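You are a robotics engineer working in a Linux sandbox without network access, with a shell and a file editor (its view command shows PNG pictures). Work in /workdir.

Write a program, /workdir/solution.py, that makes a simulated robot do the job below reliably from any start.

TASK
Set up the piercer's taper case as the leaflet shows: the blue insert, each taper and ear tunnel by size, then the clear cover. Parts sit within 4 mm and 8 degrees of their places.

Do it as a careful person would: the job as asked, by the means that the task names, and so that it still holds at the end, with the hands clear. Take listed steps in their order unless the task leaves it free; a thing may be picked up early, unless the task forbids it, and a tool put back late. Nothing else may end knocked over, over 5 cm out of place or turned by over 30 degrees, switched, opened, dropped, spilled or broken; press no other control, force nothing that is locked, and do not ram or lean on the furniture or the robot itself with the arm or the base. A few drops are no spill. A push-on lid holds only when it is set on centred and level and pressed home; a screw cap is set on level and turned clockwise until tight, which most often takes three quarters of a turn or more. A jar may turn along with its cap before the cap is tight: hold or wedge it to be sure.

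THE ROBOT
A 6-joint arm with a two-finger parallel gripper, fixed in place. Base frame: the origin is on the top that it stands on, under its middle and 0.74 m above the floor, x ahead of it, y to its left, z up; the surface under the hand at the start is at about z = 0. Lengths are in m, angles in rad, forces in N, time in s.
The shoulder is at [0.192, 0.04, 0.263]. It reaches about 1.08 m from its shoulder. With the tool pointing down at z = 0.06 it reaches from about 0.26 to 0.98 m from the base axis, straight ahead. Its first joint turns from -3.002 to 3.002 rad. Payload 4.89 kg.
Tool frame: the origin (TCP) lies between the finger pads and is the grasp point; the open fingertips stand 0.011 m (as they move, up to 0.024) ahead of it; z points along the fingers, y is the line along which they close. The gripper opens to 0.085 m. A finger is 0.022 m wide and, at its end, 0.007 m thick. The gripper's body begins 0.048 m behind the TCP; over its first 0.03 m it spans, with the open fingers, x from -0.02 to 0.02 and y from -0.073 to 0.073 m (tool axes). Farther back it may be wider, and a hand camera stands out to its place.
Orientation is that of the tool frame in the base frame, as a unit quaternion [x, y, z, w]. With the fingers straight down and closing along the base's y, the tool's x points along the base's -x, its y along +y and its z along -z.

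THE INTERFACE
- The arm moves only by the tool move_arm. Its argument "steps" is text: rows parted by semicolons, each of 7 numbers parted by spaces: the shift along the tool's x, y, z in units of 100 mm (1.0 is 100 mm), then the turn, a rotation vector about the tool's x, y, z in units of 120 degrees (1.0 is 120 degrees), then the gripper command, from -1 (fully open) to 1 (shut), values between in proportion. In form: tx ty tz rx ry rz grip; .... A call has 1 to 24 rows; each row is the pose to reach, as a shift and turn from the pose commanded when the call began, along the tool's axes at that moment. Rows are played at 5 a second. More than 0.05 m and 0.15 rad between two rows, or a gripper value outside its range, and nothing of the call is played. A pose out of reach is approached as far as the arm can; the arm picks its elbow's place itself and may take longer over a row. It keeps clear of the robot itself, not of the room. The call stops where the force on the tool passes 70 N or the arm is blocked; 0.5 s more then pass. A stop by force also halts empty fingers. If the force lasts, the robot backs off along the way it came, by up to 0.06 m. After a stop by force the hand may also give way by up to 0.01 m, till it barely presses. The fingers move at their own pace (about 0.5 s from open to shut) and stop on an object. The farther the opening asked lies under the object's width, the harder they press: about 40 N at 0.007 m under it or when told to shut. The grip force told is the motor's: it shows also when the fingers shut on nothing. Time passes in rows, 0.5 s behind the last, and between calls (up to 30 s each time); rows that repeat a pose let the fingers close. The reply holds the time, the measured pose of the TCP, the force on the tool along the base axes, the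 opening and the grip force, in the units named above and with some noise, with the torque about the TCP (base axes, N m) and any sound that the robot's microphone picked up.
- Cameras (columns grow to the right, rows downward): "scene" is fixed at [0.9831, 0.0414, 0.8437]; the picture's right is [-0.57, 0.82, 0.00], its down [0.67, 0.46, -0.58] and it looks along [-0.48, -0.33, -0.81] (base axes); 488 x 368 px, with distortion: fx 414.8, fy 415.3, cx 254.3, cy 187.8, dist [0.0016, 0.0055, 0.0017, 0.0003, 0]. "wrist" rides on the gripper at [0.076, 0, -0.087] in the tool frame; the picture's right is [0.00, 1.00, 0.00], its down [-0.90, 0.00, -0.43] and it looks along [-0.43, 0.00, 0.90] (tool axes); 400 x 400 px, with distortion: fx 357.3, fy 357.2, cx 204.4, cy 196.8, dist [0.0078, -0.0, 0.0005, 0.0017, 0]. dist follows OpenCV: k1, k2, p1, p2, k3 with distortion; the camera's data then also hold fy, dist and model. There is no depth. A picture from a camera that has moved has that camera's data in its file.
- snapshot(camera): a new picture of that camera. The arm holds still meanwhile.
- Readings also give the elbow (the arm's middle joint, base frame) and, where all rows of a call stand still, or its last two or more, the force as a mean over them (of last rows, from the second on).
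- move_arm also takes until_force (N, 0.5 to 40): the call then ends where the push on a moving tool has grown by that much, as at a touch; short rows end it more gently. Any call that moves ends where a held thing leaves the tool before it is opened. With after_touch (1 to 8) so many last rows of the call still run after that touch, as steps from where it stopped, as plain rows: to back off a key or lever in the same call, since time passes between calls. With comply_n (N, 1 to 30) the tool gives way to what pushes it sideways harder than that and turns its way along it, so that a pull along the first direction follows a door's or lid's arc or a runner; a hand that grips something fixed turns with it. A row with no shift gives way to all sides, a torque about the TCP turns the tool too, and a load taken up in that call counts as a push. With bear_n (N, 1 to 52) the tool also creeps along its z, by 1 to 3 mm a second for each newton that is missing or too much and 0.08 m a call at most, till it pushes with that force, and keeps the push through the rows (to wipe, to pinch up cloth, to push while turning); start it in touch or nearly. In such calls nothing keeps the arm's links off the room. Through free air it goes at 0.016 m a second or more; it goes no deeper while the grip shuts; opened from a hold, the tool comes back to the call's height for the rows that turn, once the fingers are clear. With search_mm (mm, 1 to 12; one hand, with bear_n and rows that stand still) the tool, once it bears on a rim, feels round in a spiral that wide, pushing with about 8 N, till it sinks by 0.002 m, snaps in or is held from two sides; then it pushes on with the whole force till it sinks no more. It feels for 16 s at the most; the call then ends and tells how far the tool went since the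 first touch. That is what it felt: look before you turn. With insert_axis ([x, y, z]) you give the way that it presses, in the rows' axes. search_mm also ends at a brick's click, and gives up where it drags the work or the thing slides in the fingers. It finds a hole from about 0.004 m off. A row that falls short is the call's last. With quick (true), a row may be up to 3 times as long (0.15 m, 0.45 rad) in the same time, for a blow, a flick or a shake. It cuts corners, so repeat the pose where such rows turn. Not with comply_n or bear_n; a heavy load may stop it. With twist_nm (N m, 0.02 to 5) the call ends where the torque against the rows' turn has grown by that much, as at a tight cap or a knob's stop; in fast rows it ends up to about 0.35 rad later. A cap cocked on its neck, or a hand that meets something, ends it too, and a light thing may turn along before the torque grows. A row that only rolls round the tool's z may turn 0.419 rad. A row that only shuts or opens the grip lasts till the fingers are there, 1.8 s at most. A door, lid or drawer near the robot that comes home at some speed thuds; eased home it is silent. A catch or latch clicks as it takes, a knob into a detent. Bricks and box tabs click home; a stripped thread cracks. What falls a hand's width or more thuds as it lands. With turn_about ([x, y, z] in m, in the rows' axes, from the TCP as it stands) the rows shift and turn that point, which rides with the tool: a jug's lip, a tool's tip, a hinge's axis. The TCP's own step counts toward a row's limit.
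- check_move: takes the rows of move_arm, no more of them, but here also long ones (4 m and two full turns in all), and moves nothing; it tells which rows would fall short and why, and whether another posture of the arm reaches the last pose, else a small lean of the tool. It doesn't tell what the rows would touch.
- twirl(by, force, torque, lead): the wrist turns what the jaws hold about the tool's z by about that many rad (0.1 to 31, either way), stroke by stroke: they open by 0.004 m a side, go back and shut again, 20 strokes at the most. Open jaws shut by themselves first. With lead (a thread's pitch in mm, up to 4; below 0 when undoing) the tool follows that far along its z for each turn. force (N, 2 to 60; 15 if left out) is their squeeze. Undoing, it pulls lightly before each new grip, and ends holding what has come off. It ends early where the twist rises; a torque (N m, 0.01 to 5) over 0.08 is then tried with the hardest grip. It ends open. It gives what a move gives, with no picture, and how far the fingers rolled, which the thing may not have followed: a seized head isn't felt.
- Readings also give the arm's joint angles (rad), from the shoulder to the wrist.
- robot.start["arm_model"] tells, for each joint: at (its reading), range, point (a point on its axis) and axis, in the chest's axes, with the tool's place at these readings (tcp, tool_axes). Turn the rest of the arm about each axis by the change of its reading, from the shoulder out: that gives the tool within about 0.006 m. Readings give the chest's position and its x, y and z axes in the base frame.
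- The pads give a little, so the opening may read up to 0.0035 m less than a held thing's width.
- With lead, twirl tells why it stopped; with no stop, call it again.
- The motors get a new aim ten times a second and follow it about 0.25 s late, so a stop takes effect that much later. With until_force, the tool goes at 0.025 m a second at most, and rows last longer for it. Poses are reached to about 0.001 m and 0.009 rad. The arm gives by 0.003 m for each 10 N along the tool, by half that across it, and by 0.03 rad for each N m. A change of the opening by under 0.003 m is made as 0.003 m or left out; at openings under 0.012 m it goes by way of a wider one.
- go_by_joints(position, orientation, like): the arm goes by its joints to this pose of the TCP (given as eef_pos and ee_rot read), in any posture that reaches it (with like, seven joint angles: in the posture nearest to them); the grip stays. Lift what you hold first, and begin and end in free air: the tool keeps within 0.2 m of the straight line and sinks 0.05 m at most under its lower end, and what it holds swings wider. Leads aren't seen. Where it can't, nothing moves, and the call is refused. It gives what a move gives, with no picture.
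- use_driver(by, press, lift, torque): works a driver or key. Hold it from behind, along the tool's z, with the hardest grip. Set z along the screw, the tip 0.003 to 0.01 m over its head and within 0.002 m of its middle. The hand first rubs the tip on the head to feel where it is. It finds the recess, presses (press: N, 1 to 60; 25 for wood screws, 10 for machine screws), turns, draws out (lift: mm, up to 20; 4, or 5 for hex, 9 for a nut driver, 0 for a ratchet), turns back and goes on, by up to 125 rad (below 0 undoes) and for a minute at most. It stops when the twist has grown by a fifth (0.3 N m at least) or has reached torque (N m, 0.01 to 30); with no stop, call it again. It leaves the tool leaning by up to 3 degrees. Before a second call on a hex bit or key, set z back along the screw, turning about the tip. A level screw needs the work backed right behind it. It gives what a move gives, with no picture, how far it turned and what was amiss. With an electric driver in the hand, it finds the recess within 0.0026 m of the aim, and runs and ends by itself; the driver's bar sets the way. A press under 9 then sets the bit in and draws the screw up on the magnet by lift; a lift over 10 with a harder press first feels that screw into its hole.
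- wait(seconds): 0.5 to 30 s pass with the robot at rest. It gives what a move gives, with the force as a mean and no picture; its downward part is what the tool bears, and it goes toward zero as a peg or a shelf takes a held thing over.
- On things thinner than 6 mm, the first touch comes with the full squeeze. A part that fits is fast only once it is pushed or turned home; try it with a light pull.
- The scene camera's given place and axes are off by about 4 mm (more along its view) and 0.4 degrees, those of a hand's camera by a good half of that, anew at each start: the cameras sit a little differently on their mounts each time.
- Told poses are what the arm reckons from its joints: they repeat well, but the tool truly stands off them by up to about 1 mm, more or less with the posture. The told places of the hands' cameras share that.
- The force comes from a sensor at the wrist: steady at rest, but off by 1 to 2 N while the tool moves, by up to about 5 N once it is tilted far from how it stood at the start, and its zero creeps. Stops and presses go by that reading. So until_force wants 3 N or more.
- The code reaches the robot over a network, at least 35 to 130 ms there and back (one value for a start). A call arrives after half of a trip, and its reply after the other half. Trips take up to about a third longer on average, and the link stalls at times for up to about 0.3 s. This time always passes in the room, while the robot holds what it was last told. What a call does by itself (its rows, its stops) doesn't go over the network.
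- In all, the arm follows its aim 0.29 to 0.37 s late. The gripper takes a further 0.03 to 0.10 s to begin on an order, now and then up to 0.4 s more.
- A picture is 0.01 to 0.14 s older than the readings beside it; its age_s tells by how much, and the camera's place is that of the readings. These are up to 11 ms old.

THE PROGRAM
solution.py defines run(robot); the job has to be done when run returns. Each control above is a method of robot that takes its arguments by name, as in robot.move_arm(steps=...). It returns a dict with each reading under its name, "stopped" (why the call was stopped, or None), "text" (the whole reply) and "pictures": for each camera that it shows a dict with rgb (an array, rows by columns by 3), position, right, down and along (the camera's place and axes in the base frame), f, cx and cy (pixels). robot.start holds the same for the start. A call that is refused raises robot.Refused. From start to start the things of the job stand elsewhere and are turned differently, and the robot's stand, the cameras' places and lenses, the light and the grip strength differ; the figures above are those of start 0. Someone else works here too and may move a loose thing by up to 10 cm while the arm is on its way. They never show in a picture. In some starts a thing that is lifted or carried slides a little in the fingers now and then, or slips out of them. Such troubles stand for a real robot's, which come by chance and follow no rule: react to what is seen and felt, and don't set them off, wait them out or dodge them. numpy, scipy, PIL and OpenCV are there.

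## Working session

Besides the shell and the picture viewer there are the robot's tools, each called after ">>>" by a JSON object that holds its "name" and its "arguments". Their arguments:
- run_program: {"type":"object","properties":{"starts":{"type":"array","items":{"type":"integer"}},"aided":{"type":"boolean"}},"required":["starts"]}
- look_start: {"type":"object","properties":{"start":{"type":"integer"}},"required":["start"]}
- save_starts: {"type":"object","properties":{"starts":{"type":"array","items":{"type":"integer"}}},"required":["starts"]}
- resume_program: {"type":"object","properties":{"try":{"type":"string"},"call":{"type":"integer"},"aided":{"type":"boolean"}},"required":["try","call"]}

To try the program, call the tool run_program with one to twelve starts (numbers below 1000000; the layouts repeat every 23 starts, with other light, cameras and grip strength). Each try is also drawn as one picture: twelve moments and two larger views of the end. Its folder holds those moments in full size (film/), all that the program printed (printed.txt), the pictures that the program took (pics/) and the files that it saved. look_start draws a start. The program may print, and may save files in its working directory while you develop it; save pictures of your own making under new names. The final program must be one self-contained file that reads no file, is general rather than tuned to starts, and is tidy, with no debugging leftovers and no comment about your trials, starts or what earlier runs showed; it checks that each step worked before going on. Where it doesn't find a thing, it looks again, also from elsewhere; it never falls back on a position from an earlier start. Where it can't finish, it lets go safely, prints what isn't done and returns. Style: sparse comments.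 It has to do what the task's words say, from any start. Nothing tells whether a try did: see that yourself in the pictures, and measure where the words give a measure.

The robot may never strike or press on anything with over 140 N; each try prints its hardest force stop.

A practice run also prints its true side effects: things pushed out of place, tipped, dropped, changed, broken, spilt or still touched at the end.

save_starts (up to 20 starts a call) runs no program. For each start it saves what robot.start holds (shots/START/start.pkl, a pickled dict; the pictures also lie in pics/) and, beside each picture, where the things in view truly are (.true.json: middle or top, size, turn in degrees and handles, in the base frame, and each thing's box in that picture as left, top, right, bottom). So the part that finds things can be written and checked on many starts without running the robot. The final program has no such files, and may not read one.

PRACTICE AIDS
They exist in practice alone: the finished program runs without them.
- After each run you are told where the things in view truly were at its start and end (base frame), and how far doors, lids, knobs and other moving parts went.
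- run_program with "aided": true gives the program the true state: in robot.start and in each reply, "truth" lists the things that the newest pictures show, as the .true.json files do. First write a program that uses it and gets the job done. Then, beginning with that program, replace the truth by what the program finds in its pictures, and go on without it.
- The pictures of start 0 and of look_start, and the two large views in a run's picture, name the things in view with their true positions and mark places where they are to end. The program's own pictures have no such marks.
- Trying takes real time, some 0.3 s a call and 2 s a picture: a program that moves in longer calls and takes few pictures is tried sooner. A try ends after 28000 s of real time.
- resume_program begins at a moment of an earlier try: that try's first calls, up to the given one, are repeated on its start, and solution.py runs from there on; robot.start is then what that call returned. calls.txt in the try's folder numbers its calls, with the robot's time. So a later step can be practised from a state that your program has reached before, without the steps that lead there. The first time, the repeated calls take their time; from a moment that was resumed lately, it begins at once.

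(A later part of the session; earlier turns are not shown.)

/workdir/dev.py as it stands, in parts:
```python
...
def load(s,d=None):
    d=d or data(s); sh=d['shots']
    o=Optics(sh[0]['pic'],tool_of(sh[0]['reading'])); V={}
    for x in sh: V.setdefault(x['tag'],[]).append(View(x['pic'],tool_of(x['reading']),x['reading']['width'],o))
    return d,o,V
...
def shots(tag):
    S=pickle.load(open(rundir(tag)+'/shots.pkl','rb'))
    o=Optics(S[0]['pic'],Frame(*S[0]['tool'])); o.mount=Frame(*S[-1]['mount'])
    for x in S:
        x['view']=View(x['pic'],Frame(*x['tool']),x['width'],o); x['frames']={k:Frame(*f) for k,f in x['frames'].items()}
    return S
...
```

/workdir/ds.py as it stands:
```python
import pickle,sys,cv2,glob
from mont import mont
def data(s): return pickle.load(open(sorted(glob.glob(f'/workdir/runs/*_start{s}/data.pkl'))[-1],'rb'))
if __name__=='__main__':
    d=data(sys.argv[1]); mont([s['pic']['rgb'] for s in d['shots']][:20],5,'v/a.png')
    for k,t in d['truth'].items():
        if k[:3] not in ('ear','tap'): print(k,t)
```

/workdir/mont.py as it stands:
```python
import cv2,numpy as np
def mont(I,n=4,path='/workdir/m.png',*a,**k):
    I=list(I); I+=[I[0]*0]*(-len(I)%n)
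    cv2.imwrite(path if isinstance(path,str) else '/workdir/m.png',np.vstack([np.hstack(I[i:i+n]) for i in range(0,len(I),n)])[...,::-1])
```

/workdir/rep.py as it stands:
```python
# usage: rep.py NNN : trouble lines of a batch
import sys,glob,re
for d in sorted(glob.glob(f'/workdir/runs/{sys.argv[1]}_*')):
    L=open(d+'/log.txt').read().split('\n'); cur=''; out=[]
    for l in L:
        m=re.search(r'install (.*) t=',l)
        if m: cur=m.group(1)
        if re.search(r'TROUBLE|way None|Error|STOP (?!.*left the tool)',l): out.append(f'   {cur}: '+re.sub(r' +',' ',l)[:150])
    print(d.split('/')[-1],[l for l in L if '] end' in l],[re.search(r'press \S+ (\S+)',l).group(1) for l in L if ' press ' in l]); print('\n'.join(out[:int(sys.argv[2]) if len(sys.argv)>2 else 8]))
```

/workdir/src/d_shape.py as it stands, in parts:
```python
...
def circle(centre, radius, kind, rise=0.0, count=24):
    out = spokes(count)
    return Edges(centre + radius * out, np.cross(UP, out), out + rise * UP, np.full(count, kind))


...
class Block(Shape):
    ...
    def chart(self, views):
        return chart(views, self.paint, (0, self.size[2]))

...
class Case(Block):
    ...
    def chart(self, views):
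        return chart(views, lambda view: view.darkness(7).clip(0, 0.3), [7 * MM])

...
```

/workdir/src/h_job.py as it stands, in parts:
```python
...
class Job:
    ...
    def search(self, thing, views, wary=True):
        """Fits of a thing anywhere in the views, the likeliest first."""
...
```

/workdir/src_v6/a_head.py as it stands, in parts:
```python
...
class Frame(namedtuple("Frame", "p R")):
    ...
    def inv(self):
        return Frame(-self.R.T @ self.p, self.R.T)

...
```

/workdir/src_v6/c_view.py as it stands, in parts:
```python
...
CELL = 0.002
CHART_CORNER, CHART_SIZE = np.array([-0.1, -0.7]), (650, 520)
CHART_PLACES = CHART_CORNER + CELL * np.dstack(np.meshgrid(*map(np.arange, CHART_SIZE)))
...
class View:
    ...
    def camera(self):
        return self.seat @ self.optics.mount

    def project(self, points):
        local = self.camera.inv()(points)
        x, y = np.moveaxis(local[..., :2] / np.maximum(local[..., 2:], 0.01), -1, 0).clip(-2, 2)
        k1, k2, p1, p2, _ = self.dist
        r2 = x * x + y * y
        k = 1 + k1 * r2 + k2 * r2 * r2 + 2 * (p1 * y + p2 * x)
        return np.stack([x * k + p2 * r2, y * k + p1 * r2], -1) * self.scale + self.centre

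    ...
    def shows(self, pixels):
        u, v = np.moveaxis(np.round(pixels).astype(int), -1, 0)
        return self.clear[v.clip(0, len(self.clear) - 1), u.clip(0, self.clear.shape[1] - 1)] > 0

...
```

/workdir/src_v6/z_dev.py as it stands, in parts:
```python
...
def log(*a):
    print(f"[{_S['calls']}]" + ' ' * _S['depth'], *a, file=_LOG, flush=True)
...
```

```bash
cd /workdir && cp -r src src_v7 && python3 rep.py 036; grep -n "install 20 mm ear" runs/036_start139/log.txt; awk '/install 20 mm ear/{f=1} f' runs/036_start139/log.txt | cut -c1-170 | head -120
```

```text
036_start139 ['[800] end 1542.5 cpu=123'] ['0.0', '0.0']
   20 mm ear tunnel: [518] TROUBLE in pick : something is in the way w 29.2 at [ 620.7 -183.9 38. ]
   20 mm ear tunnel: [536] TROUBLE in pick : the 20 mm ear tunnel was not gripped w 14.0 at [ 619. -182.3 154.3]
   20 mm ear tunnel: [621] TROUBLE in pick : there is no room for the fingers at the 20 mm ear tunnel w 85.3 at [ 319.7 -288.3 265.9]
036_start140 ['[491] end 922.7 cpu=60'] ['0.4', '-0.1']

036_start141 ['[536] end 1099.8 cpu=58'] ['0.3', '-0.2']

036_start142 ['[495] end 977.0 cpu=59'] ['0.0', '0.0']

036_start143 ['[536] end 1034.6 cpu=66'] ['-0.3', '0.3']

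036_start144 ['[530] end 1064.6 cpu=69'] ['0.7', '-0.1']
   14 mm ear tunnel: [335] STOP None | ["out of reach, approached as far as the arm can: row 18 (row 18: the arm would meet the robot's body; short by 0.006 m and 0.0 rad)
   14 mm ear tunnel: [335] TROUBLE in pick : something is in the way w 28.8 at [ 193.5 -175.7 79.4]
036_start145 ['[555] end 1041.8 cpu=66'] ['0.4', '-0.3']

036_start146 ['[593] end 1194.1 cpu=70'] ['0.6', '1.0']
   14 mm taper: [154] TROUBLE in place : the load slipped w 11.2 at [ 982.3 -241.5 148.8]
   cover: [525] TROUBLE in place : the load slipped w 0.0 at [ 454.3 -377.7 230.3]
036_start147 ['[535] end 1058.9 cpu=69'] ['0.0', '0.0']

036_start148 ['[494] end 918.4 cpu=56'] ['0.5', '0.0']

036_start149 ['[498] end 927.0 cpu=59'] ['0.5', '-0.1']

036_start150 ['[504] end 999.0 cpu=57'] ['-0.3', '-0.0']

315:[475] install 20 mm ear tunnel t=963.5 cpu=75
338:[518] install 20 mm ear tunnel t=1054.2 cpu=87
353:[536] install 20 mm ear tunnel t=1097.5 cpu=91
384:[621] install 20 mm ear tunnel t=1239.1 cpu=103
[475] install 20 mm ear tunnel t=963.5 cpu=75
[481]   settle 20 mm ear tunnel q -1.00 None
[487]  search 20 mm ear tunnel q 0.36 (627.6,-179.4,16.3) tilt 23 err [ 210.6 -244.4    8.3] true tilt 0 cpu=78
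[493]   settle 20 mm ear tunnel q 0.34 (627.5,-173.2,11.3) tilt 26 err [ 210.5 -238.2    3.3] true tilt 0
[493]  search 20 mm ear tunnel q 0.36 (669.4,-164.3,16.0) tilt 89 err [ 252.4 -229.3    8. ] true tilt 0 cpu=79
[499]   settle 20 mm ear tunnel q 0.44 (662.6,-161.4,16.0) tilt 91 err [ 245.6 -226.4    8. ] true tilt 0
[499]  search 20 mm ear tunnel q 0.35 (794.0,-221.8,14.0) tilt 0 err [ 377.  -286.8    6. ] true tilt 0 cpu=79
[505]   settle 20 mm ear tunnel q 0.22 (805.9,-214.4,17.7) tilt 23 err [ 388.9 -279.4    9.7] true tilt 0
[505]  search 20 mm ear tunnel q 0.34 (611.3,-183.1,11.8) tilt 90 err [ 194.3 -248.1    3.8] true tilt 0 cpu=80
[511]   settle 20 mm ear tunnel q 0.51 (618.4,-176.1,10.5) tilt 91 err [ 201.4 -241.1    2.5] true tilt 0
[511]  located 20 mm ear tunnel (618.4,-176.1,10.5) tilt 91 err [ 201.4 -241.1    2.5] true tilt 0
[513]  track cover True q 0.48 (332.9,-327.9,58.0) yaw 166.2 tilt 0.0 err [0.9 0.1 0. ] true yaw 166.0 tilt 0
[513]  pick 20 mm ear tunnel t=1034.9 cpu=80
[513]   chose nothing
[513]   chose nothing
[513]   chose nothing
[513]   chose nothing
[513]   chose nothing
[513]   chose nothing
[513]   chose (620.7,-183.0,30.2) yaw 108 lean 35 gap -2.3
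[516]   track 20 mm ear tunnel True q 0.24 (618.4,-176.1,10.5) tilt 91 err [ 201.4 -241.1    2.5] true tilt 0
[518]   feel 6 off [ 0.  -0.9  7.8] mrad [0.2 7.2 0.4] F [0.6, -1.5, -0.2] T [0.2, 0.06, -0.04]
[518]   TROUBLE in pick : something is in the way w 29.2 at [ 620.7 -183.9   38. ]
[518] install 20 mm ear tunnel t=1054.2 cpu=87
[526]   settle 20 mm ear tunnel q 0.52 (617.6,-176.2,14.4) tilt 92 err [ 200.6 -241.2    6.4] true tilt 0
[526]  located 20 mm ear tunnel (617.6,-176.2,14.4) tilt 92 err [ 200.6 -241.2    6.4] true tilt 0
[528]  track cover True q 0.50 (332.9,-328.3,58.0) yaw 166.3 tilt 0.0 err [ 0.9 -0.3  0. ] true yaw 166.0 tilt 0
[528]  pick 20 mm ear tunnel t=1076.9 cpu=87
[528]   chose nothing
[528]   chose nothing
[528]   chose nothing
[528]   chose nothing
[528]   chose (619.5,-182.2,40.1) yaw 108 lean 30 gap 0.8
[531]   track 20 mm ear tunnel True q 0.24 (617.6,-176.2,14.4) tilt 92 err [ 200.6 -241.2    6.4] true tilt 0
[534]   opening 0.0 -> 0.0 33.0
[535]   opening 14.0 -> 14.0 0.1
[536]   released
[536]   TROUBLE in pick : the 20 mm ear tunnel was not gripped w 14.0 at [ 619.  -182.3  154.3]
[536] install 20 mm ear tunnel t=1097.5 cpu=91
[542]   settle 20 mm ear tunnel q 0.33 (615.2,-160.1,15.8) tilt 23 err [ 198.2 -225.1    7.8] true tilt 0
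[548]  search 20 mm ear tunnel q 0.61 (404.2,-117.3,17.7) tilt 111 err [ -12.8 -182.3    9.7] true tilt 0 cpu=93
[554]   settle 20 mm ear tunnel q 0.25 (401.5,-120.3,11.6) tilt 98 err [ -15.5 -185.3    3.6] true tilt 0
[554]  search 20 mm ear tunnel q 0.47 (419.3,-158.8,16.3) tilt 84 err [   2.3 -223.8    8.3] true tilt 0 cpu=94
[560]   settle 20 mm ear tunnel q 0.32 (410.6,-160.4,12.0) tilt 95 err [  -6.4 -225.4    4. ] true tilt 0
[560]  search 20 mm ear tunnel q 0.34 (411.0,-86.6,11.4) tilt 19 err [  -6.  -151.6    3.4] true tilt 0 cpu=95
[566]   settle 20 mm ear tunnel q 0.10 (410.4,-93.3,8.0) tilt 0 err [  -6.6 -158.3    0. ] true tilt 0
[566]  search 20 mm ear tunnel q 0.32 (397.5,-90.6,17.5) tilt 98 err [ -19.5 -155.6    9.5] true tilt 0 cpu=95
[572]   settle 20 mm ear tunnel q 0.25 (389.6,-85.8,12.4) tilt 100 err [ -27.4 -150.8    4.4] true tilt 0
[572]  survey t=1163.6 cpu=96
[595]  search 20 mm ear tunnel q 0.35 (949.6,-390.0,11.7) tilt 86 err [ 532.6 -455.     3.7] true tilt 0 cpu=99
[601]   settle 20 mm ear tunnel q 0.22 (940.3,-400.1,11.6) tilt 89 err [ 523.3 -465.1    3.6] true tilt 0
[601]  search 20 mm ear tunnel q 0.31 (934.2,-399.6,8.0) tilt 0 err [ 517.2 -464.6    0. ] true tilt 0 cpu=100
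[607]   settle 20 mm ear tunnel q 0.13 (927.0,-404.0,8.0) tilt 0 err [ 510. -469.    0.] true tilt 0
[607]  search 20 mm ear tunnel q 0.29 (643.0,6.1,8.0) tilt 0 err [226.  -58.9   0. ] true tilt 0 cpu=100
[613]   settle 20 mm ear tunnel q 0.33 (635.8,1.0,11.3) tilt 23 err [218.8 -64.    3.3] true tilt 0
[613]  search 20 mm ear tunnel q 0.26 (942.2,-417.7,11.3) tilt 89 err [ 525.2 -482.7    3.3] true tilt 0 cpu=101
[619]   settle 20 mm ear tunnel q 0.49 (933.0,-425.7,12.8) tilt 83 err [ 516.  -490.7    4.8] true tilt 0
[619]  located 20 mm ear tunnel (933.0,-425.7,12.8) tilt 83 err [ 516.  -490.7    4.8] true tilt 0
[621]  track cover True q 0.61 (332.8,-328.4,58.0) yaw 166.3 tilt 0.0 err [ 0.8 -0.4  0. ] true yaw 166.0 tilt 0
[621]  pick 20 mm ear tunnel t=1239.1 cpu=102
[621]   chose nothing
[621]   chose nothing
[621]   chose nothing
[621]   chose nothing
[621]   chose nothing
[621]   chose nothing
[621]   chose nothing
[621]   chose nothing
[621]   TROUBLE in pick : there is no room for the fingers at the 20 mm ear tunnel w 85.3 at [ 319.7 -288.3  265.9]
[621] install 20 mm ear tunnel t=1239.1 cpu=103
[627]   settle 20 mm ear tunnel q 0.39 (935.0,-414.8,12.0) tilt 87 err [ 518.  -479.8    4. ] true tilt 0
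[633]  search 20 mm ear tunnel q 0.37 (885.7,-221.6,12.3) tilt 23 err [ 468.7 -286.6    4.3] true tilt 0 cpu=105
[639]   settle 20 mm ear tunnel q 0.20 (890.0,-215.3,14.7) tilt 21 err [ 473.  -280.3    6.7] true tilt 0
[639]  search 20 mm ear tunnel q 0.29 (873.5,-224.1,29.6) tilt 88 err [ 456.5 -289.1   21.6] true tilt 0 cpu=105
[645]   settle 20 mm ear tunnel q 0.44 (872.7,-217.3,11.0) tilt 84 err [ 455.7 -282.3    3. ] true tilt 0
[645]  search 20 mm ear tunnel q 0.26 (949.6,-389.7,11.4) tilt 82 err [ 532.6 -454.7    3.4] true tilt 0 cpu=106
[651]   settle 20 mm ear tunnel q 0.20 (943.0,-392.0,11.8) tilt 91 err [ 526.  -457.     3.8] true tilt 0
[651]  survey t=1287.6 cpu=107
[673]  search 20 mm ear tunnel q 0.44 (931.6,-388.0,8.0) tilt 0 err [ 514.6 -453.     0. ] true tilt 0 cpu=111
[679]   settle 20 mm ear tunnel q 0.25 (929.1,-387.8,11.5) tilt 20 err [ 512.1 -452.8    3.5] true tilt 0
[679]  search 20 mm ear tunnel q 0.42 (936.4,-403.0,11.0) tilt 92 err [ 519.4 -468.     3. ] true tilt 0 cpu=111
[687]   settle 20 mm ear tunnel q 0.35 (933.9,-402.7,12.2) tilt 83 err [ 516.9 -467.7    4.2] true tilt 0
[687]  search 20 mm ear tunnel q 0.30 (632.9,-174.5,11.7) tilt 26 err [ 215.9 -239.5    3.7] true tilt 0 cpu=112
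[693]   settle 20 mm ear tunnel q 0.33 (632.6,-169.2,11.1) tilt 21 err [ 215.6 -234.2    3.1] true tilt 0
[693]  search 20 mm ear tunnel q 0.30 (610.2,-181.3,7.6) tilt 2 err [ 193.2 -246.3   -0.4] true tilt 0 cpu=113
[699]   settle 20 mm ear tunnel q 0.33 (612.6,-173.7,14.5) tilt 25 err [ 195.6 -238.7    6.5] true tilt 0
[699]  survey t=1368.9 cpu=114
[721]  search 20 mm ear tunnel q 0.68 (416.7,64.6,8.0) tilt 0 err [-0.3 -0.4  0. ] true tilt 0 cpu=117
[727]   settle 20 mm ear tunnel q 0.79 (417.2,65.2,8.0) tilt 0 err [0.2 0.2 0. ] true tilt 0
[727]  located 20 mm ear tunnel (417.2,65.2,8.0) tilt 0 err [0.2 0.2 0. ] true tilt 0
[729]  track cover True q 0.70 (332.9,-328.1,58.0) yaw 166.2 tilt 0.0 err [ 0.9 -0.1  0. ] true yaw 166.0 tilt 0
[729]  pick 20 mm ear tunnel t=1412.4 cpu=117
[729]   chose (417.2,65.2,25.2) yaw -180 lean 0 gap 15.4
[732]   track 20 mm ear tunnel True q 0.73 (416.7,64.8,8.0) tilt 0 err [-0.3 -0.2  0. ] true tilt 0
[735]   opening 0.0 -> 22.7 40.4
[735]  place 20 mm ear tunnel t=1426.6 cpu=118
[735]   chose (605.2,28.9,29.2) yaw -127 lean 0 gap 1.1
[735]   way (2, 'level 105')
[739]   hold slid 0.0 [ 0.6  0.  25.2] lean 0.3 w 22.7 (605.0,29.2,113.4) tilt 0 err [ 0.   0.2 -0.6] true tilt 0
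[739]   track case True q 0.77 (609.4,-59.9,7.0) yaw 108.2 tilt 0.0 err [ 0.4  0.1 -0. ] true yaw 108.0 tilt 0
[741]   hold slid 0.0 [ 0.6  0.  25.2] lean 0.3 w 22.7 (605.6,29.0,56.5) tilt 0 err [-0.4  0.  -0.5] true tilt 0
[741]   track case True q 0.78 (609.7,-60.0,7.0) yaw 108.3 tilt 0.0 err [ 0.7  0.  -0. ] true yaw 108.0 tilt 0
[743]   feel 4 off [-0.1 -0.1  0.2] mrad [-4.4 -2.9  3.3] F [1.0, -1.8, -0.1] T [0.27, 0.13, -0.02]
[744]   opening 28.7 -> 28.4 0.1
[745]   released
[751]  track case True q 0.76 (609.5,-59.9,7.0) yaw 108.2 tilt 0.0 err [ 0.5  0.1 -0. ] true yaw 108.0 tilt 0
[751]  seated 20 mm ear tunnel True q 0.60 (605.9,28.7,12.1) tilt 1 err [-0.1 -0.3  0.1] true tilt 0 off [-0.9 -0.2  0.1]
[751] review t=1455.7 cpu=119
[757]  located case (609.6,-59.8,7.0) yaw 108.2 tilt 0.0 err [ 0.6  0.2 -0. ] true yaw 108.0 tilt 0
[763]  track insert False q 0.33 (589.5,-67.1,11.5) yaw 108.3 tilt 0.0 err [ 0.5 -0.1 -0.5] true yaw 108.0 tilt 0
[763]  seated 10 mm taper True q 0.36 (617.2,-150.4,38.6) tilt 1 err [ 0.2 -0.4 -0.4] true tilt 0 off [ 0.2  0.4 -0. ]
[763]  track insert False q 0.33 (589.5,-67.1,11.5) yaw 108.3 tilt 0.0 err [ 0.5 -0.1 -0.5] true yaw 108.0 tilt 0
[763]  seated 12 mm taper True q 0.50 (607.0,-119.8,40.0) tilt 1 err [-0.   0.2 -0. ] true tilt 0 off [ 0.5  0.3 -0.1]
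[763]  track insert False q 0.33 (589.5,-67.1,11.5) yaw 108.3 tilt 0.0 err [ 0.5 -0.1 -0.5] true yaw 108.0 tilt 0
[763]  seated 14 mm taper True q 0.29 (596.7,-88.0,41.4) tilt 1 err [-0.3 -0.  -0.6] true tilt 0 off [-0.1  0.6 -0. ]
[763]  track insert False q 0.32 (589.5,-67.1,11.5) yaw 108.3 tilt 0.0 err [ 0.5 -0.1 -0.5] true yaw 108.0 tilt 0
[763]  seated 16 mm taper True q 0.15 (585.4,-54.0,42.8) tilt 2 err [-0.6  0.  -0.2] true tilt 0 off [ 1.2  0.8 -0. ]
[763]  track insert False q 0.32 (589.5,-67.1,11.5) yaw 108.3 tilt 0.0 err [ 0.5 -0.1 -0.5] true yaw 108.0 tilt 0
[763]  seated 18 mm taper True q 0.42 (574.2,-21.0,44.2) tilt 1 err [ 0.2  0.  -0.8] true tilt 0 off [-0.1  0.4 -0. ]
[763]  track insert False q 0.32 (589.5,-67.1,11.5) yaw 108.3 tilt 0.0 err [ 0.5 -0.1 -0.5] true yaw 108.0 tilt 0
```

```bash
cd /workdir && head -50 runs/036_start139/log.txt | cut -c1-170; cat dev.py | head -70; ls shots | tr '\n' ' '
```

```text
[0] take_stock t=0.0 cpu=0
[0]  survey t=0.0 cpu=0
[24]  search leaflet q 0.47 (716.6,-463.2,132.5) yaw 178.4 tilt 0.0 err [-4.4  3.8 -0.5] true yaw 178.0 tilt 0 cpu=3
[24]  search case q 0.33 (607.2,-57.9,7.0) yaw 108.5 tilt 0.0 err [-1.8  2.1 -0. ] true yaw 108.0 tilt 0 cpu=5
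[34]  calibrated True [   1.1  -29.8 -114.9] (609.2,-59.6,7.0) yaw 108.4 tilt 0.0 err [ 0.2  0.4 -0. ] true yaw 108.0 tilt 0
[34]  search leaflet q 0.51 (718.7,-465.8,132.5) yaw 178.5 tilt 0.0 err [-2.3  1.2 -0.5] true yaw 178.0 tilt 0 cpu=11
[34]   settle insert q 0.93 (621.6,-285.2,7.5) yaw -169.4 tilt 0.0 err [ 0.6  0.8 -0.5] true yaw -169.0 tilt 0
[34]   settle insert q 0.67 (656.4,-278.9,7.5) yaw -169.3 tilt 0.0 err [35.4  7.1 -0.5] true yaw -169.0 tilt 0
[34]   settle insert q 0.73 (586.9,-291.5,7.5) yaw -169.5 tilt 0.0 err [-34.1  -5.5  -0.5] true yaw -169.0 tilt 0
[34]  search insert q 0.93 (621.6,-285.2,7.5) yaw -169.4 tilt 0.0 err [ 0.6  0.8 -0.5] true yaw -169.0 tilt 0 cpu=14
[34]  search board q 0.81 (332.6,-142.7,3.0) yaw 20.1 tilt 0.0 err [0.6 1.3 0. ] true yaw -160.0 tilt 0 cpu=15
[34]  search rack q 0.36 (814.7,-166.7,3.0) yaw 1.3 tilt 0.0 err [ 1.7  2.3 -6. ] true yaw -179.0 tilt 0 cpu=16
[34]   settle cover q 0.64 (332.5,-327.9,58.0) yaw 166.3 tilt 0.0 err [0.5 0.1 0. ] true yaw 166.0 tilt 0
[34]   settle cover q 0.31 (356.6,-333.7,58.0) yaw 166.2 tilt 0.0 err [24.6 -5.7  0. ] true yaw 166.0 tilt 0
[34]   settle cover q 0.35 (308.0,-321.7,58.0) yaw 166.3 tilt 0.0 err [-24.    6.3   0. ] true yaw 166.0 tilt 0
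[34]  search cover q 0.64 (332.5,-327.9,58.0) yaw 166.3 tilt 0.0 err [0.5 0.1 0. ] true yaw 166.0 tilt 0 cpu=18
[34]  search 10 mm ear tunnel q 0.52 (340.3,-169.3,14.0) tilt 0 err [-0.7 -0.3  0. ] true tilt 0 cpu=18
[34]  search 12 mm ear tunnel q 0.61 (417.8,-95.7,8.1) tilt 97 err [-1.2  0.3  1.1] true tilt 90 cpu=21
[34]  search 14 mm ear tunnel q 0.53 (281.5,-166.0,14.0) tilt 0 err [-0.5  0.   0. ] true tilt 0 cpu=22
[34]  search 16 mm ear tunnel q 0.68 (313.5,-226.6,9.5) tilt 89 err [0.5 0.4 0.5] true tilt 90 cpu=24
[34]  search 18 mm ear tunnel q 0.59 (422.9,-174.8,10.9) tilt 23 err [ 0.9  0.2 -0.1] true tilt 21 cpu=25
[34]  search 10 mm taper q 0.32 (812.5,-138.4,40.6) tilt 0 err [ 0.5  1.6 -0.4] true tilt 0 cpu=29
[34]  search 12 mm taper q 0.28 (757.7,-197.1,42.0) tilt 0 err [-0.3  1.9  0. ] true tilt 0 cpu=36
[34]  search 14 mm taper q 0.22 (869.4,-194.2,43.4) tilt 0 err [ 0.4  1.8 -0.6] true tilt 0 cpu=39
[34]  search 16 mm taper q 0.43 (867.9,-136.7,44.8) tilt 0 err [-0.1  1.3 -0.2] true tilt 0 cpu=39
[34]  search 18 mm taper q 0.44 (813.7,-196.5,46.2) tilt 0 err [-0.3  1.5 -0.8] true tilt 0 cpu=39
[34]  search 20 mm ear tunnel q 0.40 (702.0,-285.4,7.8) tilt 5 err [ 285.  -350.4   -0.2] true tilt 0 cpu=42
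[34]  search 20 mm taper q 0.48 (741.9,-51.6,41.6) tilt 0 err [-0.1  0.4 -0.4] true tilt 0 cpu=42
[40]   settle 20 mm taper q 0.51 (741.7,-51.7,41.6) tilt 0 err [-0.3  0.3 -0.4] true tilt 0
[40]  located 20 mm taper (741.7,-51.7,41.6) tilt 0 err [-0.3  0.3 -0.4] true tilt 0
[40] install insert t=94.8 cpu=43
[46]   settle insert q 0.90 (621.5,-285.8,7.5) yaw -169.4 tilt 0.0 err [ 0.5  0.2 -0.5] true yaw -169.0 tilt 0
[46]  located insert (621.5,-285.8,7.5) yaw -169.4 tilt 0.0 err [ 0.5  0.2 -0.5] true yaw -169.0 tilt 0
[48]  track cover True q 0.71 (332.6,-328.3,58.0) yaw 166.2 tilt 0.0 err [ 0.6 -0.3  0. ] true yaw 166.0 tilt 0
[48]  pick insert t=108.9 cpu=44
[48]   chose (621.5,-285.8,29.5) yaw 11 lean 0 gap 21.6
[51]   track insert True q 0.89 (621.4,-285.2,7.5) yaw -169.4 tilt 0.0 err [ 0.4  0.8 -0.5] true yaw -169.0 tilt 0
[54]   opening 0.0 -> 38.1 40.4
[54]  place insert t=122.9 cpu=44
[54]   chose (588.4,-66.9,33.3) yaw -72 lean -0 gap 3.6
[54]   way (2, 'level 55')
[58]   hold slid -0.0 [ 0.2  0.  29.3] lean -0.2 w 38.1 (588.0,-67.0,62.7) yaw 108.6 tilt 0.4 err [ 0.   0.  -0.3] true yaw 109.0 tilt 0
[58]   track case True q 0.81 (609.5,-59.7,7.0) yaw 108.4 tilt 0.0 err [ 0.5  0.3 -0. ] true yaw 108.0 tilt 0
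[60]   hold slid 0.0 [ 0.2 -0.  29.3] lean -0.2 w 38.1 (587.9,-67.0,51.6) yaw 108.1 tilt 0.1 err [-0.1  0.  -0.4] true yaw 108.0 tilt 0
[60]   track case True q 0.79 (609.4,-59.7,7.0) yaw 108.4 tilt 0.0 err [ 0.4  0.3 -0. ] true yaw 108.0 tilt 0
[66]   tucked [-1.5, 0.0, 2.0] [-0.22, -0.12, 0.0]
[67]   feel 4 off [-0.1  0.3  1. ] mrad [1.4 5.  0.5] F [-2.5, 1.2, 4.0] T [0.07, 0.14, 0.25]
[69]   press 20 0.0 [[-6.4, 1.4, 24.0], [-1.8, -0.1, 4.3]]
[70]   opening 44.1 -> 44.3 0.0
[71]   released
import pickle,glob,sys,time,numpy as np,cv2
from mont import mont
from ds import data
import os
for f in ('a_head','b_arm','c_view','d_shape','e_fit','f_find','g_plan','h_job'):
    if os.path.exists(f'/workdir/src/{f}.py'): exec(compile(open(f'/workdir/src/{f}.py').read(),f'/workdir/src/{f}.py','exec'))
np.set_printoptions(precision=2,suppress=True,linewidth=200)
S=(46,47,50,51,55,58,61,62,64,66)
def tool_of(r): return Frame(np.array(r['eef_pos']),Rotation.from_quat(r['ee_rot']).as_matrix())
def load(s,d=None):
    d=d or data(s); sh=d['shots']
    o=Optics(sh[0]['pic'],tool_of(sh[0]['reading'])); V={}
    for x in sh: V.setdefault(x['tag'],[]).append(View(x['pic'],tool_of(x['reading']),x['reading']['width'],o))
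    return d,o,V
def gray(a,lo,hi): return cv2.cvtColor(np.clip((a-lo)/(hi-lo)*255,0,255).astype(np.uint8),cv2.COLOR_GRAY2RGB)
def level(x,y,z,yaw): return Frame(np.array([x,y,z],float),spin(yaw))
def tframe(t,shape):
    c=np.array(t['centre']); yaw=np.radians(t['yaw'])
    if not shape.round: return level(c[0],c[1],max(0,c[2]-t['size'][2]/2) if c[2]-t['size'][2]/2>.002 else 0,yaw)
    R=spin(yaw)@rot([0,np.radians(t['tilt']),0]); return Frame(c-R[:,2]*shape.length/2,R)
def overlay(view,items,centre=None,half=None,out=400):
    if centre is None: c=np.array([199.5,199.5]); half=200
    else: c=view.project(centre)
    k=out/(2*half); M=np.array([[k,0,out/2-k*c[0]],[0,k,out/2-k*c[1]]])
    im=cv2.warpAffine(view.rgb,M,(out,out),flags=cv2.INTER_CUBIC)
    for shape,frame in items:
        tr=Trace(shape,frame,view)
        for p,kd,sh in zip(tr.pixels,tr.kinds,tr.shown):
            q=M@np.r_[p,1]
            if sh: cv2.circle(im,tuple(int(v*16) for v in q),18,[(255,255,0),(0,255,0),(255,0,0),(0,255,255),(255,0,255)][kd],-1,cv2.LINE_AA,4)
    return im
def ortho(view,frame,z,w,h,res):
    u=(np.arange(int(w/res))+.5)*res-w/2; v=h/2-(np.arange(int(h/res))+.5)*res
    U,Vv=np.meshgrid(u,v); uv=view.project(frame(np.stack([U,Vv,0*U+z],-1)))
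    return cv2.remap(view.rgb/(view.optics.cast*view.level).astype(np.float32),uv.astype(np.float32),None,cv2.INTER_CUBIC),view.shows(uv)
def calibrated(s,fresh=False):
    d,o,V=load(s); C=Case(); f=tframe(d['truth']['taper case'],C); v=V['taper case']
    if os.path.exists(f'cache/{s}.pkl') and not fresh:
        m,f,q=pickle.load(open(f'cache/{s}.pkl','rb')); o.mount=Frame(*m); f=Frame(*f)
    else:
        f,q=calibrate(C,f,v); pickle.dump((tuple(o.mount),tuple(f),q),open(f'cache/{s}.pkl','wb'))
    return d,o,V,f,q
def rundir(tag): return sorted(glob.glob(f'/workdir/runs/*{tag}'))[-1]
def shots(tag):
    S=pickle.load(open(rundir(tag)+'/shots.pkl','rb'))
    o=Optics(S[0]['pic'],Frame(*S[0]['tool'])); o.mount=Frame(*S[-1]['mount'])
    for x in S:
        x['view']=View(x['pic'],Frame(*x['tool']),x['width'],o); x['frames']={k:Frame(*f) for k,f in x['frames'].items()}
    return S
class _R: pass
def job_at(S,k=-1):
    r=_R(); r.start=pickle.load(open('/workdir/shots/0/start.pkl','rb')); j=Job(r); j.optics=S[0]['view'].optics
    for t in j.things: t.frame=S[k]['frames'].get(t.name)
    return j
def key(t):
    n = t['name']; w = round(t['size'][0] * 1000)
    return {'taper': f'{w-2} mm taper', 'ear tunnel': f'{w-4} mm ear tunnel', 'taper case': 'case', 'taper insert': 'insert', 'case cover': 'cover', 'drip board': 'board', 'drying rack': 'rack'}.get(n, n)
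0 1 10 11 12 13 14 15 16 17 18 19 2 20 21 22 3 4 5 6 7 8 9 
```

```bash
cd /workdir && grep -h "20 mm ear tunnel" runs/036_start139/log.txt | head -5; grep "TRUTH" runs/036_start139/log.txt | cut -c1-200 | head
```

```text
[34]  search 20 mm ear tunnel q 0.40 (702.0,-285.4,7.8) tilt 5 err [ 285.  -350.4   -0.2] true tilt 0 cpu=42
[475] install 20 mm ear tunnel t=963.5 cpu=75
[481]   settle 20 mm ear tunnel q -1.00 None
[487]  search 20 mm ear tunnel q 0.36 (627.6,-179.4,16.3) tilt 23 err [ 210.6 -244.4    8.3] true tilt 0 cpu=78
[493]   settle 20 mm ear tunnel q 0.34 (627.5,-173.2,11.3) tilt 26 err [ 210.5 -238.2    3.3] true tilt 0
[311]  TRUTH 12 mm ear tunnel moved [0.54, -0.26, 0.015] -> [0.537, -0.261, 0.008] tilt 0
[408]   TRUTH 16 mm ear tunnel moved [0.541, -0.26, 0.013] -> [0.543, -0.261, 0.008] tilt 180
```

```bash
cd /workdir && cat > t35.py <<'EOF'
from dev import *
X=shots('036_start139')
V=[x['view'] for x in X if x['call']<=24]
print(len(V))
cov=0
for v in V:
    P=np.dstack([CHART_PLACES,np.zeros(CHART_PLACES.shape[:2])+.008])
    cov=cov+v.shows(v.project(P))*((v.camera.inv()(P))[...,2]>0.05)
im=cv2.applyColorMap((np.clip(cov,0,6)*42).astype(np.uint8),cv2.COLORMAP_VIRIDIS)
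import re
pts=[]
for d in sorted(glob.glob('/workdir/runs/0[23]*/shots.pkl')):
    if not re.search('/(020|023|028|036)_',d): continue
    S=pickle.load(open(d,'rb')); seen={}
    for x in S:
        for k,t in x['truth'].items():
            if k not in seen: seen[k]=t['centre']
    for k,c in seen.items():
        if 'taper' in k or 'tunnel' in k or k in('case','insert','cover'): pts.append((k,c,d.split('/')[-2]))
pickle.dump(pts,open('pts.pkl','wb'))
for k,c,d in pts:
    q=((np.array(c[:2])-CHART_CORNER)/CELL).astype(int)
    col=(0,0,255) if 'tunnel' in k else (255,255,255) if 'taper' in k else (255,0,255)
    cv2.circle(im,tuple(map(int,q)),2 if k[:2]!='20' else 4,col,-1 if k[:2]!='20' else 1)
for y in np.arange(-.6,.31,.1): cv2.putText(im,f'{y:.1f}',(0,int((y+.7)/CELL)),0,.4,(255,255,255))
for x in np.arange(0,1.2,.1): cv2.putText(im,f'{x:.1f}',(int((x+.1)/CELL)-8,12),0,.4,(255,255,255))
cv2.imwrite('m.png',cv2.resize(im,None,fx=1.5,fy=1.5))
print(sorted([(round(c[1],3),round(c[0],3),k,d) for k,c,d in pts])[-14:])
EOF
python3 t35.py
```

```text
11
[(-0.011, 0.46, '12 mm ear tunnel', '036_start148'), (-0.01, 0.522, '12 mm ear tunnel', '023_start78'), (-0.01, 0.522, '12 mm ear tunnel', '028_start101'), (-0.01, 0.522, '12 mm ear tunnel', '036_start147'), (-0.009, 0.585, '12 mm ear tunnel', '023_start90'), (0.019, 0.771, '20 mm taper', '020_start29'), (0.019, 0.771, '20 mm taper', '028_start98'), (0.019, 0.771, '20 mm taper', '036_start144'), (0.027, 0.463, '14 mm ear tunnel', '020_start26'), (0.027, 0.463, '14 mm ear tunnel', '028_start95'), (0.027, 0.463, '14 mm ear tunnel', '036_start141'), (0.065, 0.417, '20 mm ear tunnel', '023_start70'), (0.065, 0.417, '20 mm ear tunnel', '028_start93'), (0.065, 0.417, '20 mm ear tunnel', '036_start139')]
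```

View /workdir/m.png

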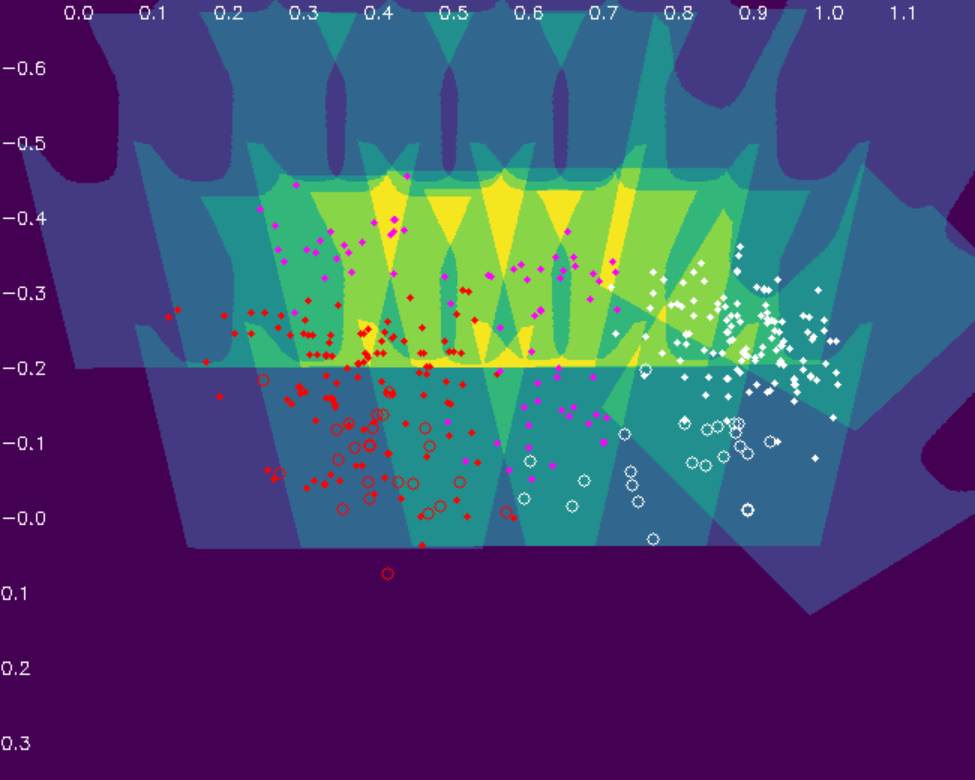

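```bash
cd /workdir && cat > t36.py <<'EOF'
from dev import *
X=shots('036_start139')
V=[x['view'] for x in X if 699<x['call']<=721]
im=np.dstack([chart(V,lambda v:v.rgb[...,c].astype(np.float32),[0]) for c in (2,1,0)]).clip(0,255).astype(np.uint8).copy()
for y in np.arange(-.6,.31,.1): cv2.putText(im,f'{y:.1f}',(0,int((y+.7)/CELL)),0,.4,(255,255,255))
for x in np.arange(0,1.2,.1): cv2.putText(im,f'{x:.1f}',(int((x+.1)/CELL)-8,12),0,.4,(255,255,255))
sc=[cv2.resize(cv2.imread(f'shots/{s}/pics/000_scene.png'),(325,260)) for s in (1,4,6,12)]
cv2.imwrite('m.png',np.hstack([im,np.vstack([np.hstack(sc[:2]),np.hstack(sc[2:])])]))
EOF
ls shots/1 shots/1/pics; python3 t36.py
```

```text
shots/1:
pics
start.pkl

shots/1/pics:
000_scene.json
000_scene.png
000_scene.true.json
000_wrist.json
000_wrist.png
000_wrist.true.json
```

View /workdir/m.png

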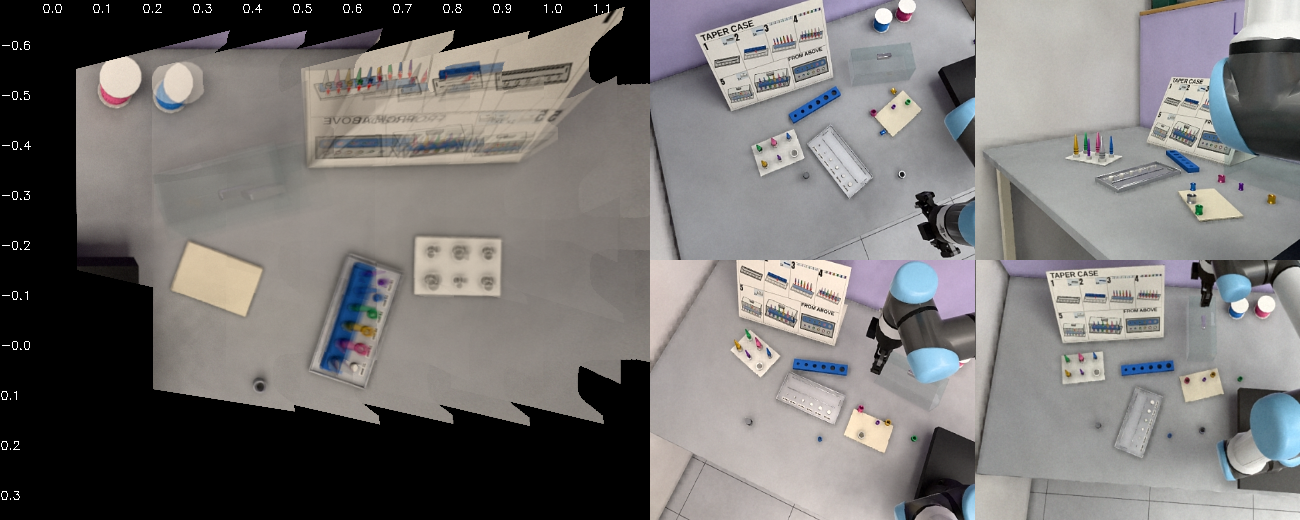

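```bash
cd /workdir && python3 - <<'EOF'
import re,glob,numpy as np
np.set_printoptions(precision=2,suppress=True,linewidth=200)
for name in ('20 mm ear tunnel','20 mm taper','1. mm ear tunnel','1. mm taper'):
  for what in ('settle','search'):
    T,F=[],[]
    for d in sorted(glob.glob('runs/0[23]*/log.txt')):
        if not re.search('/(020|023|028|031|036)_',d): continue
        for l in open(d):
            m=re.search(what+' '+name+r' q (\S+) \(.*?\) tilt (\d+) err \[(.*?)\]',l)
            if m:
                e=np.linalg.norm(np.array(m.group(3).split(),float)[:2]); (T if e<4 else F).append((float(m.group(1)),int(m.group(2)),round(e),d[5:17]))
    print(name,what,'true',len(T),np.percentile([t[0] for t in T],[0,2,5,10,25,50,90]),[t[:2] for t in sorted(T)[:8]])
    print('    false',len(F),[t for t in sorted(F)[::-1][:7]])
EOF
```

```text
20 mm ear tunnel settle true 88 [0.33 0.39 0.42 0.45 0.52 0.71 0.79] [(0.33, 30), (0.36, 86), (0.4, 91), (0.41, 87), (0.42, 88), (0.43, 87), (0.43, 88), (0.44, 90)]
    false 45 [(0.52, 92, 314, '036_start139'), (0.51, 91, 314, '036_start139'), (0.49, 83, 712, '036_start139'), (0.45, 88, 6, '023_start76/'), (0.44, 91, 334, '036_start139'), (0.44, 84, 536, '036_start139'), (0.39, 87, 706, '036_start139')]
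20 mm ear tunnel search true 64 [0.41 0.41 0.42 0.42 0.65 0.72 0.79] [(0.41, 85), (0.41, 86), (0.42, 87), (0.42, 90), (0.42, 90), (0.42, 90), (0.42, 90), (0.43, 86)]
    false 45 [(0.61, 111, 183, '036_start139'), (0.5, 25, 395, '023_start76/'), (0.48, 91, 12, '023_start70/'), (0.48, 80, 200, '023_start76/'), (0.47, 84, 224, '036_start139'), (0.45, 91, 298, '023_start70/'), (0.45, 23, 279, '023_start76/')]
20 mm taper settle true 104 [0.35 0.4  0.42 0.45 0.5  0.54 0.6 ] [(0.35, 91), (0.39, 0), (0.4, 0), (0.4, 0), (0.41, 0), (0.42, 0), (0.42, 0), (0.42, 92)]
    false 2 [(0.11, 89, 166, '023_start76/'), (0.09, 91, 186, '023_start76/')]
20 mm taper search true 51 [0.3  0.31 0.34 0.37 0.43 0.49 0.59] [(0.3, 0), (0.31, 0), (0.32, 0), (0.36, 0), (0.37, 0), (0.37, 0), (0.39, 0), (0.39, 0)]
    false 2 [(0.36, 93, 190, '023_start76/'), (0.33, 92, 193, '023_start76/')]
1. mm ear tunnel settle true 305 [0.43 0.62 0.66 0.68 0.72 0.76 0.81] [(0.43, 23), (0.54, 25), (0.56, 0), (0.57, 92), (0.59, 88), (0.62, 0), (0.62, 0), (0.62, 26)]
    false 2 [(0.83, 0, 5, '023_start70/'), (0.07, 0, 19, '020_start23/')]
1. mm ear tunnel search true 259 [0.37 0.5  0.55 0.6  0.69 0.75 0.82] [(0.37, 91), (0.45, 89), (0.45, 95), (0.47, 91), (0.49, 0), (0.5, 89), (0.51, 25), (0.52, 0)]
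    false 0 []
1. mm taper settle true 267 [0.34 0.42 0.46 0.53 0.59 0.65 0.72] [(0.34, 1), (0.41, 0), (0.41, 0), (0.41, 0), (0.42, 0), (0.42, 0), (0.43, 0), (0.43, 0)]
    false 5 [(0.39, 100, 8, '020_start8/l'), (0.39, 82, 8, '020_start8/l'), (0.2, 97, 10, '020_start8/l'), (0.16, 0, 7, '028_start93/'), (0.14, 0, 7, '028_start93/')]
1. mm taper search true 259 [0.19 0.22 0.26 0.32 0.4  0.47 0.6 ] [(0.19, 0), (0.19, 0), (0.2, 0), (0.2, 0), (0.21, 0), (0.22, 0), (0.22, 0), (0.22, 0)]
    false 3 [(0.37, 92, 106, '028_start101'), (0.23, 86, 16, '020_start8/l'), (0.21, 91, 62, '020_start16/')]
```

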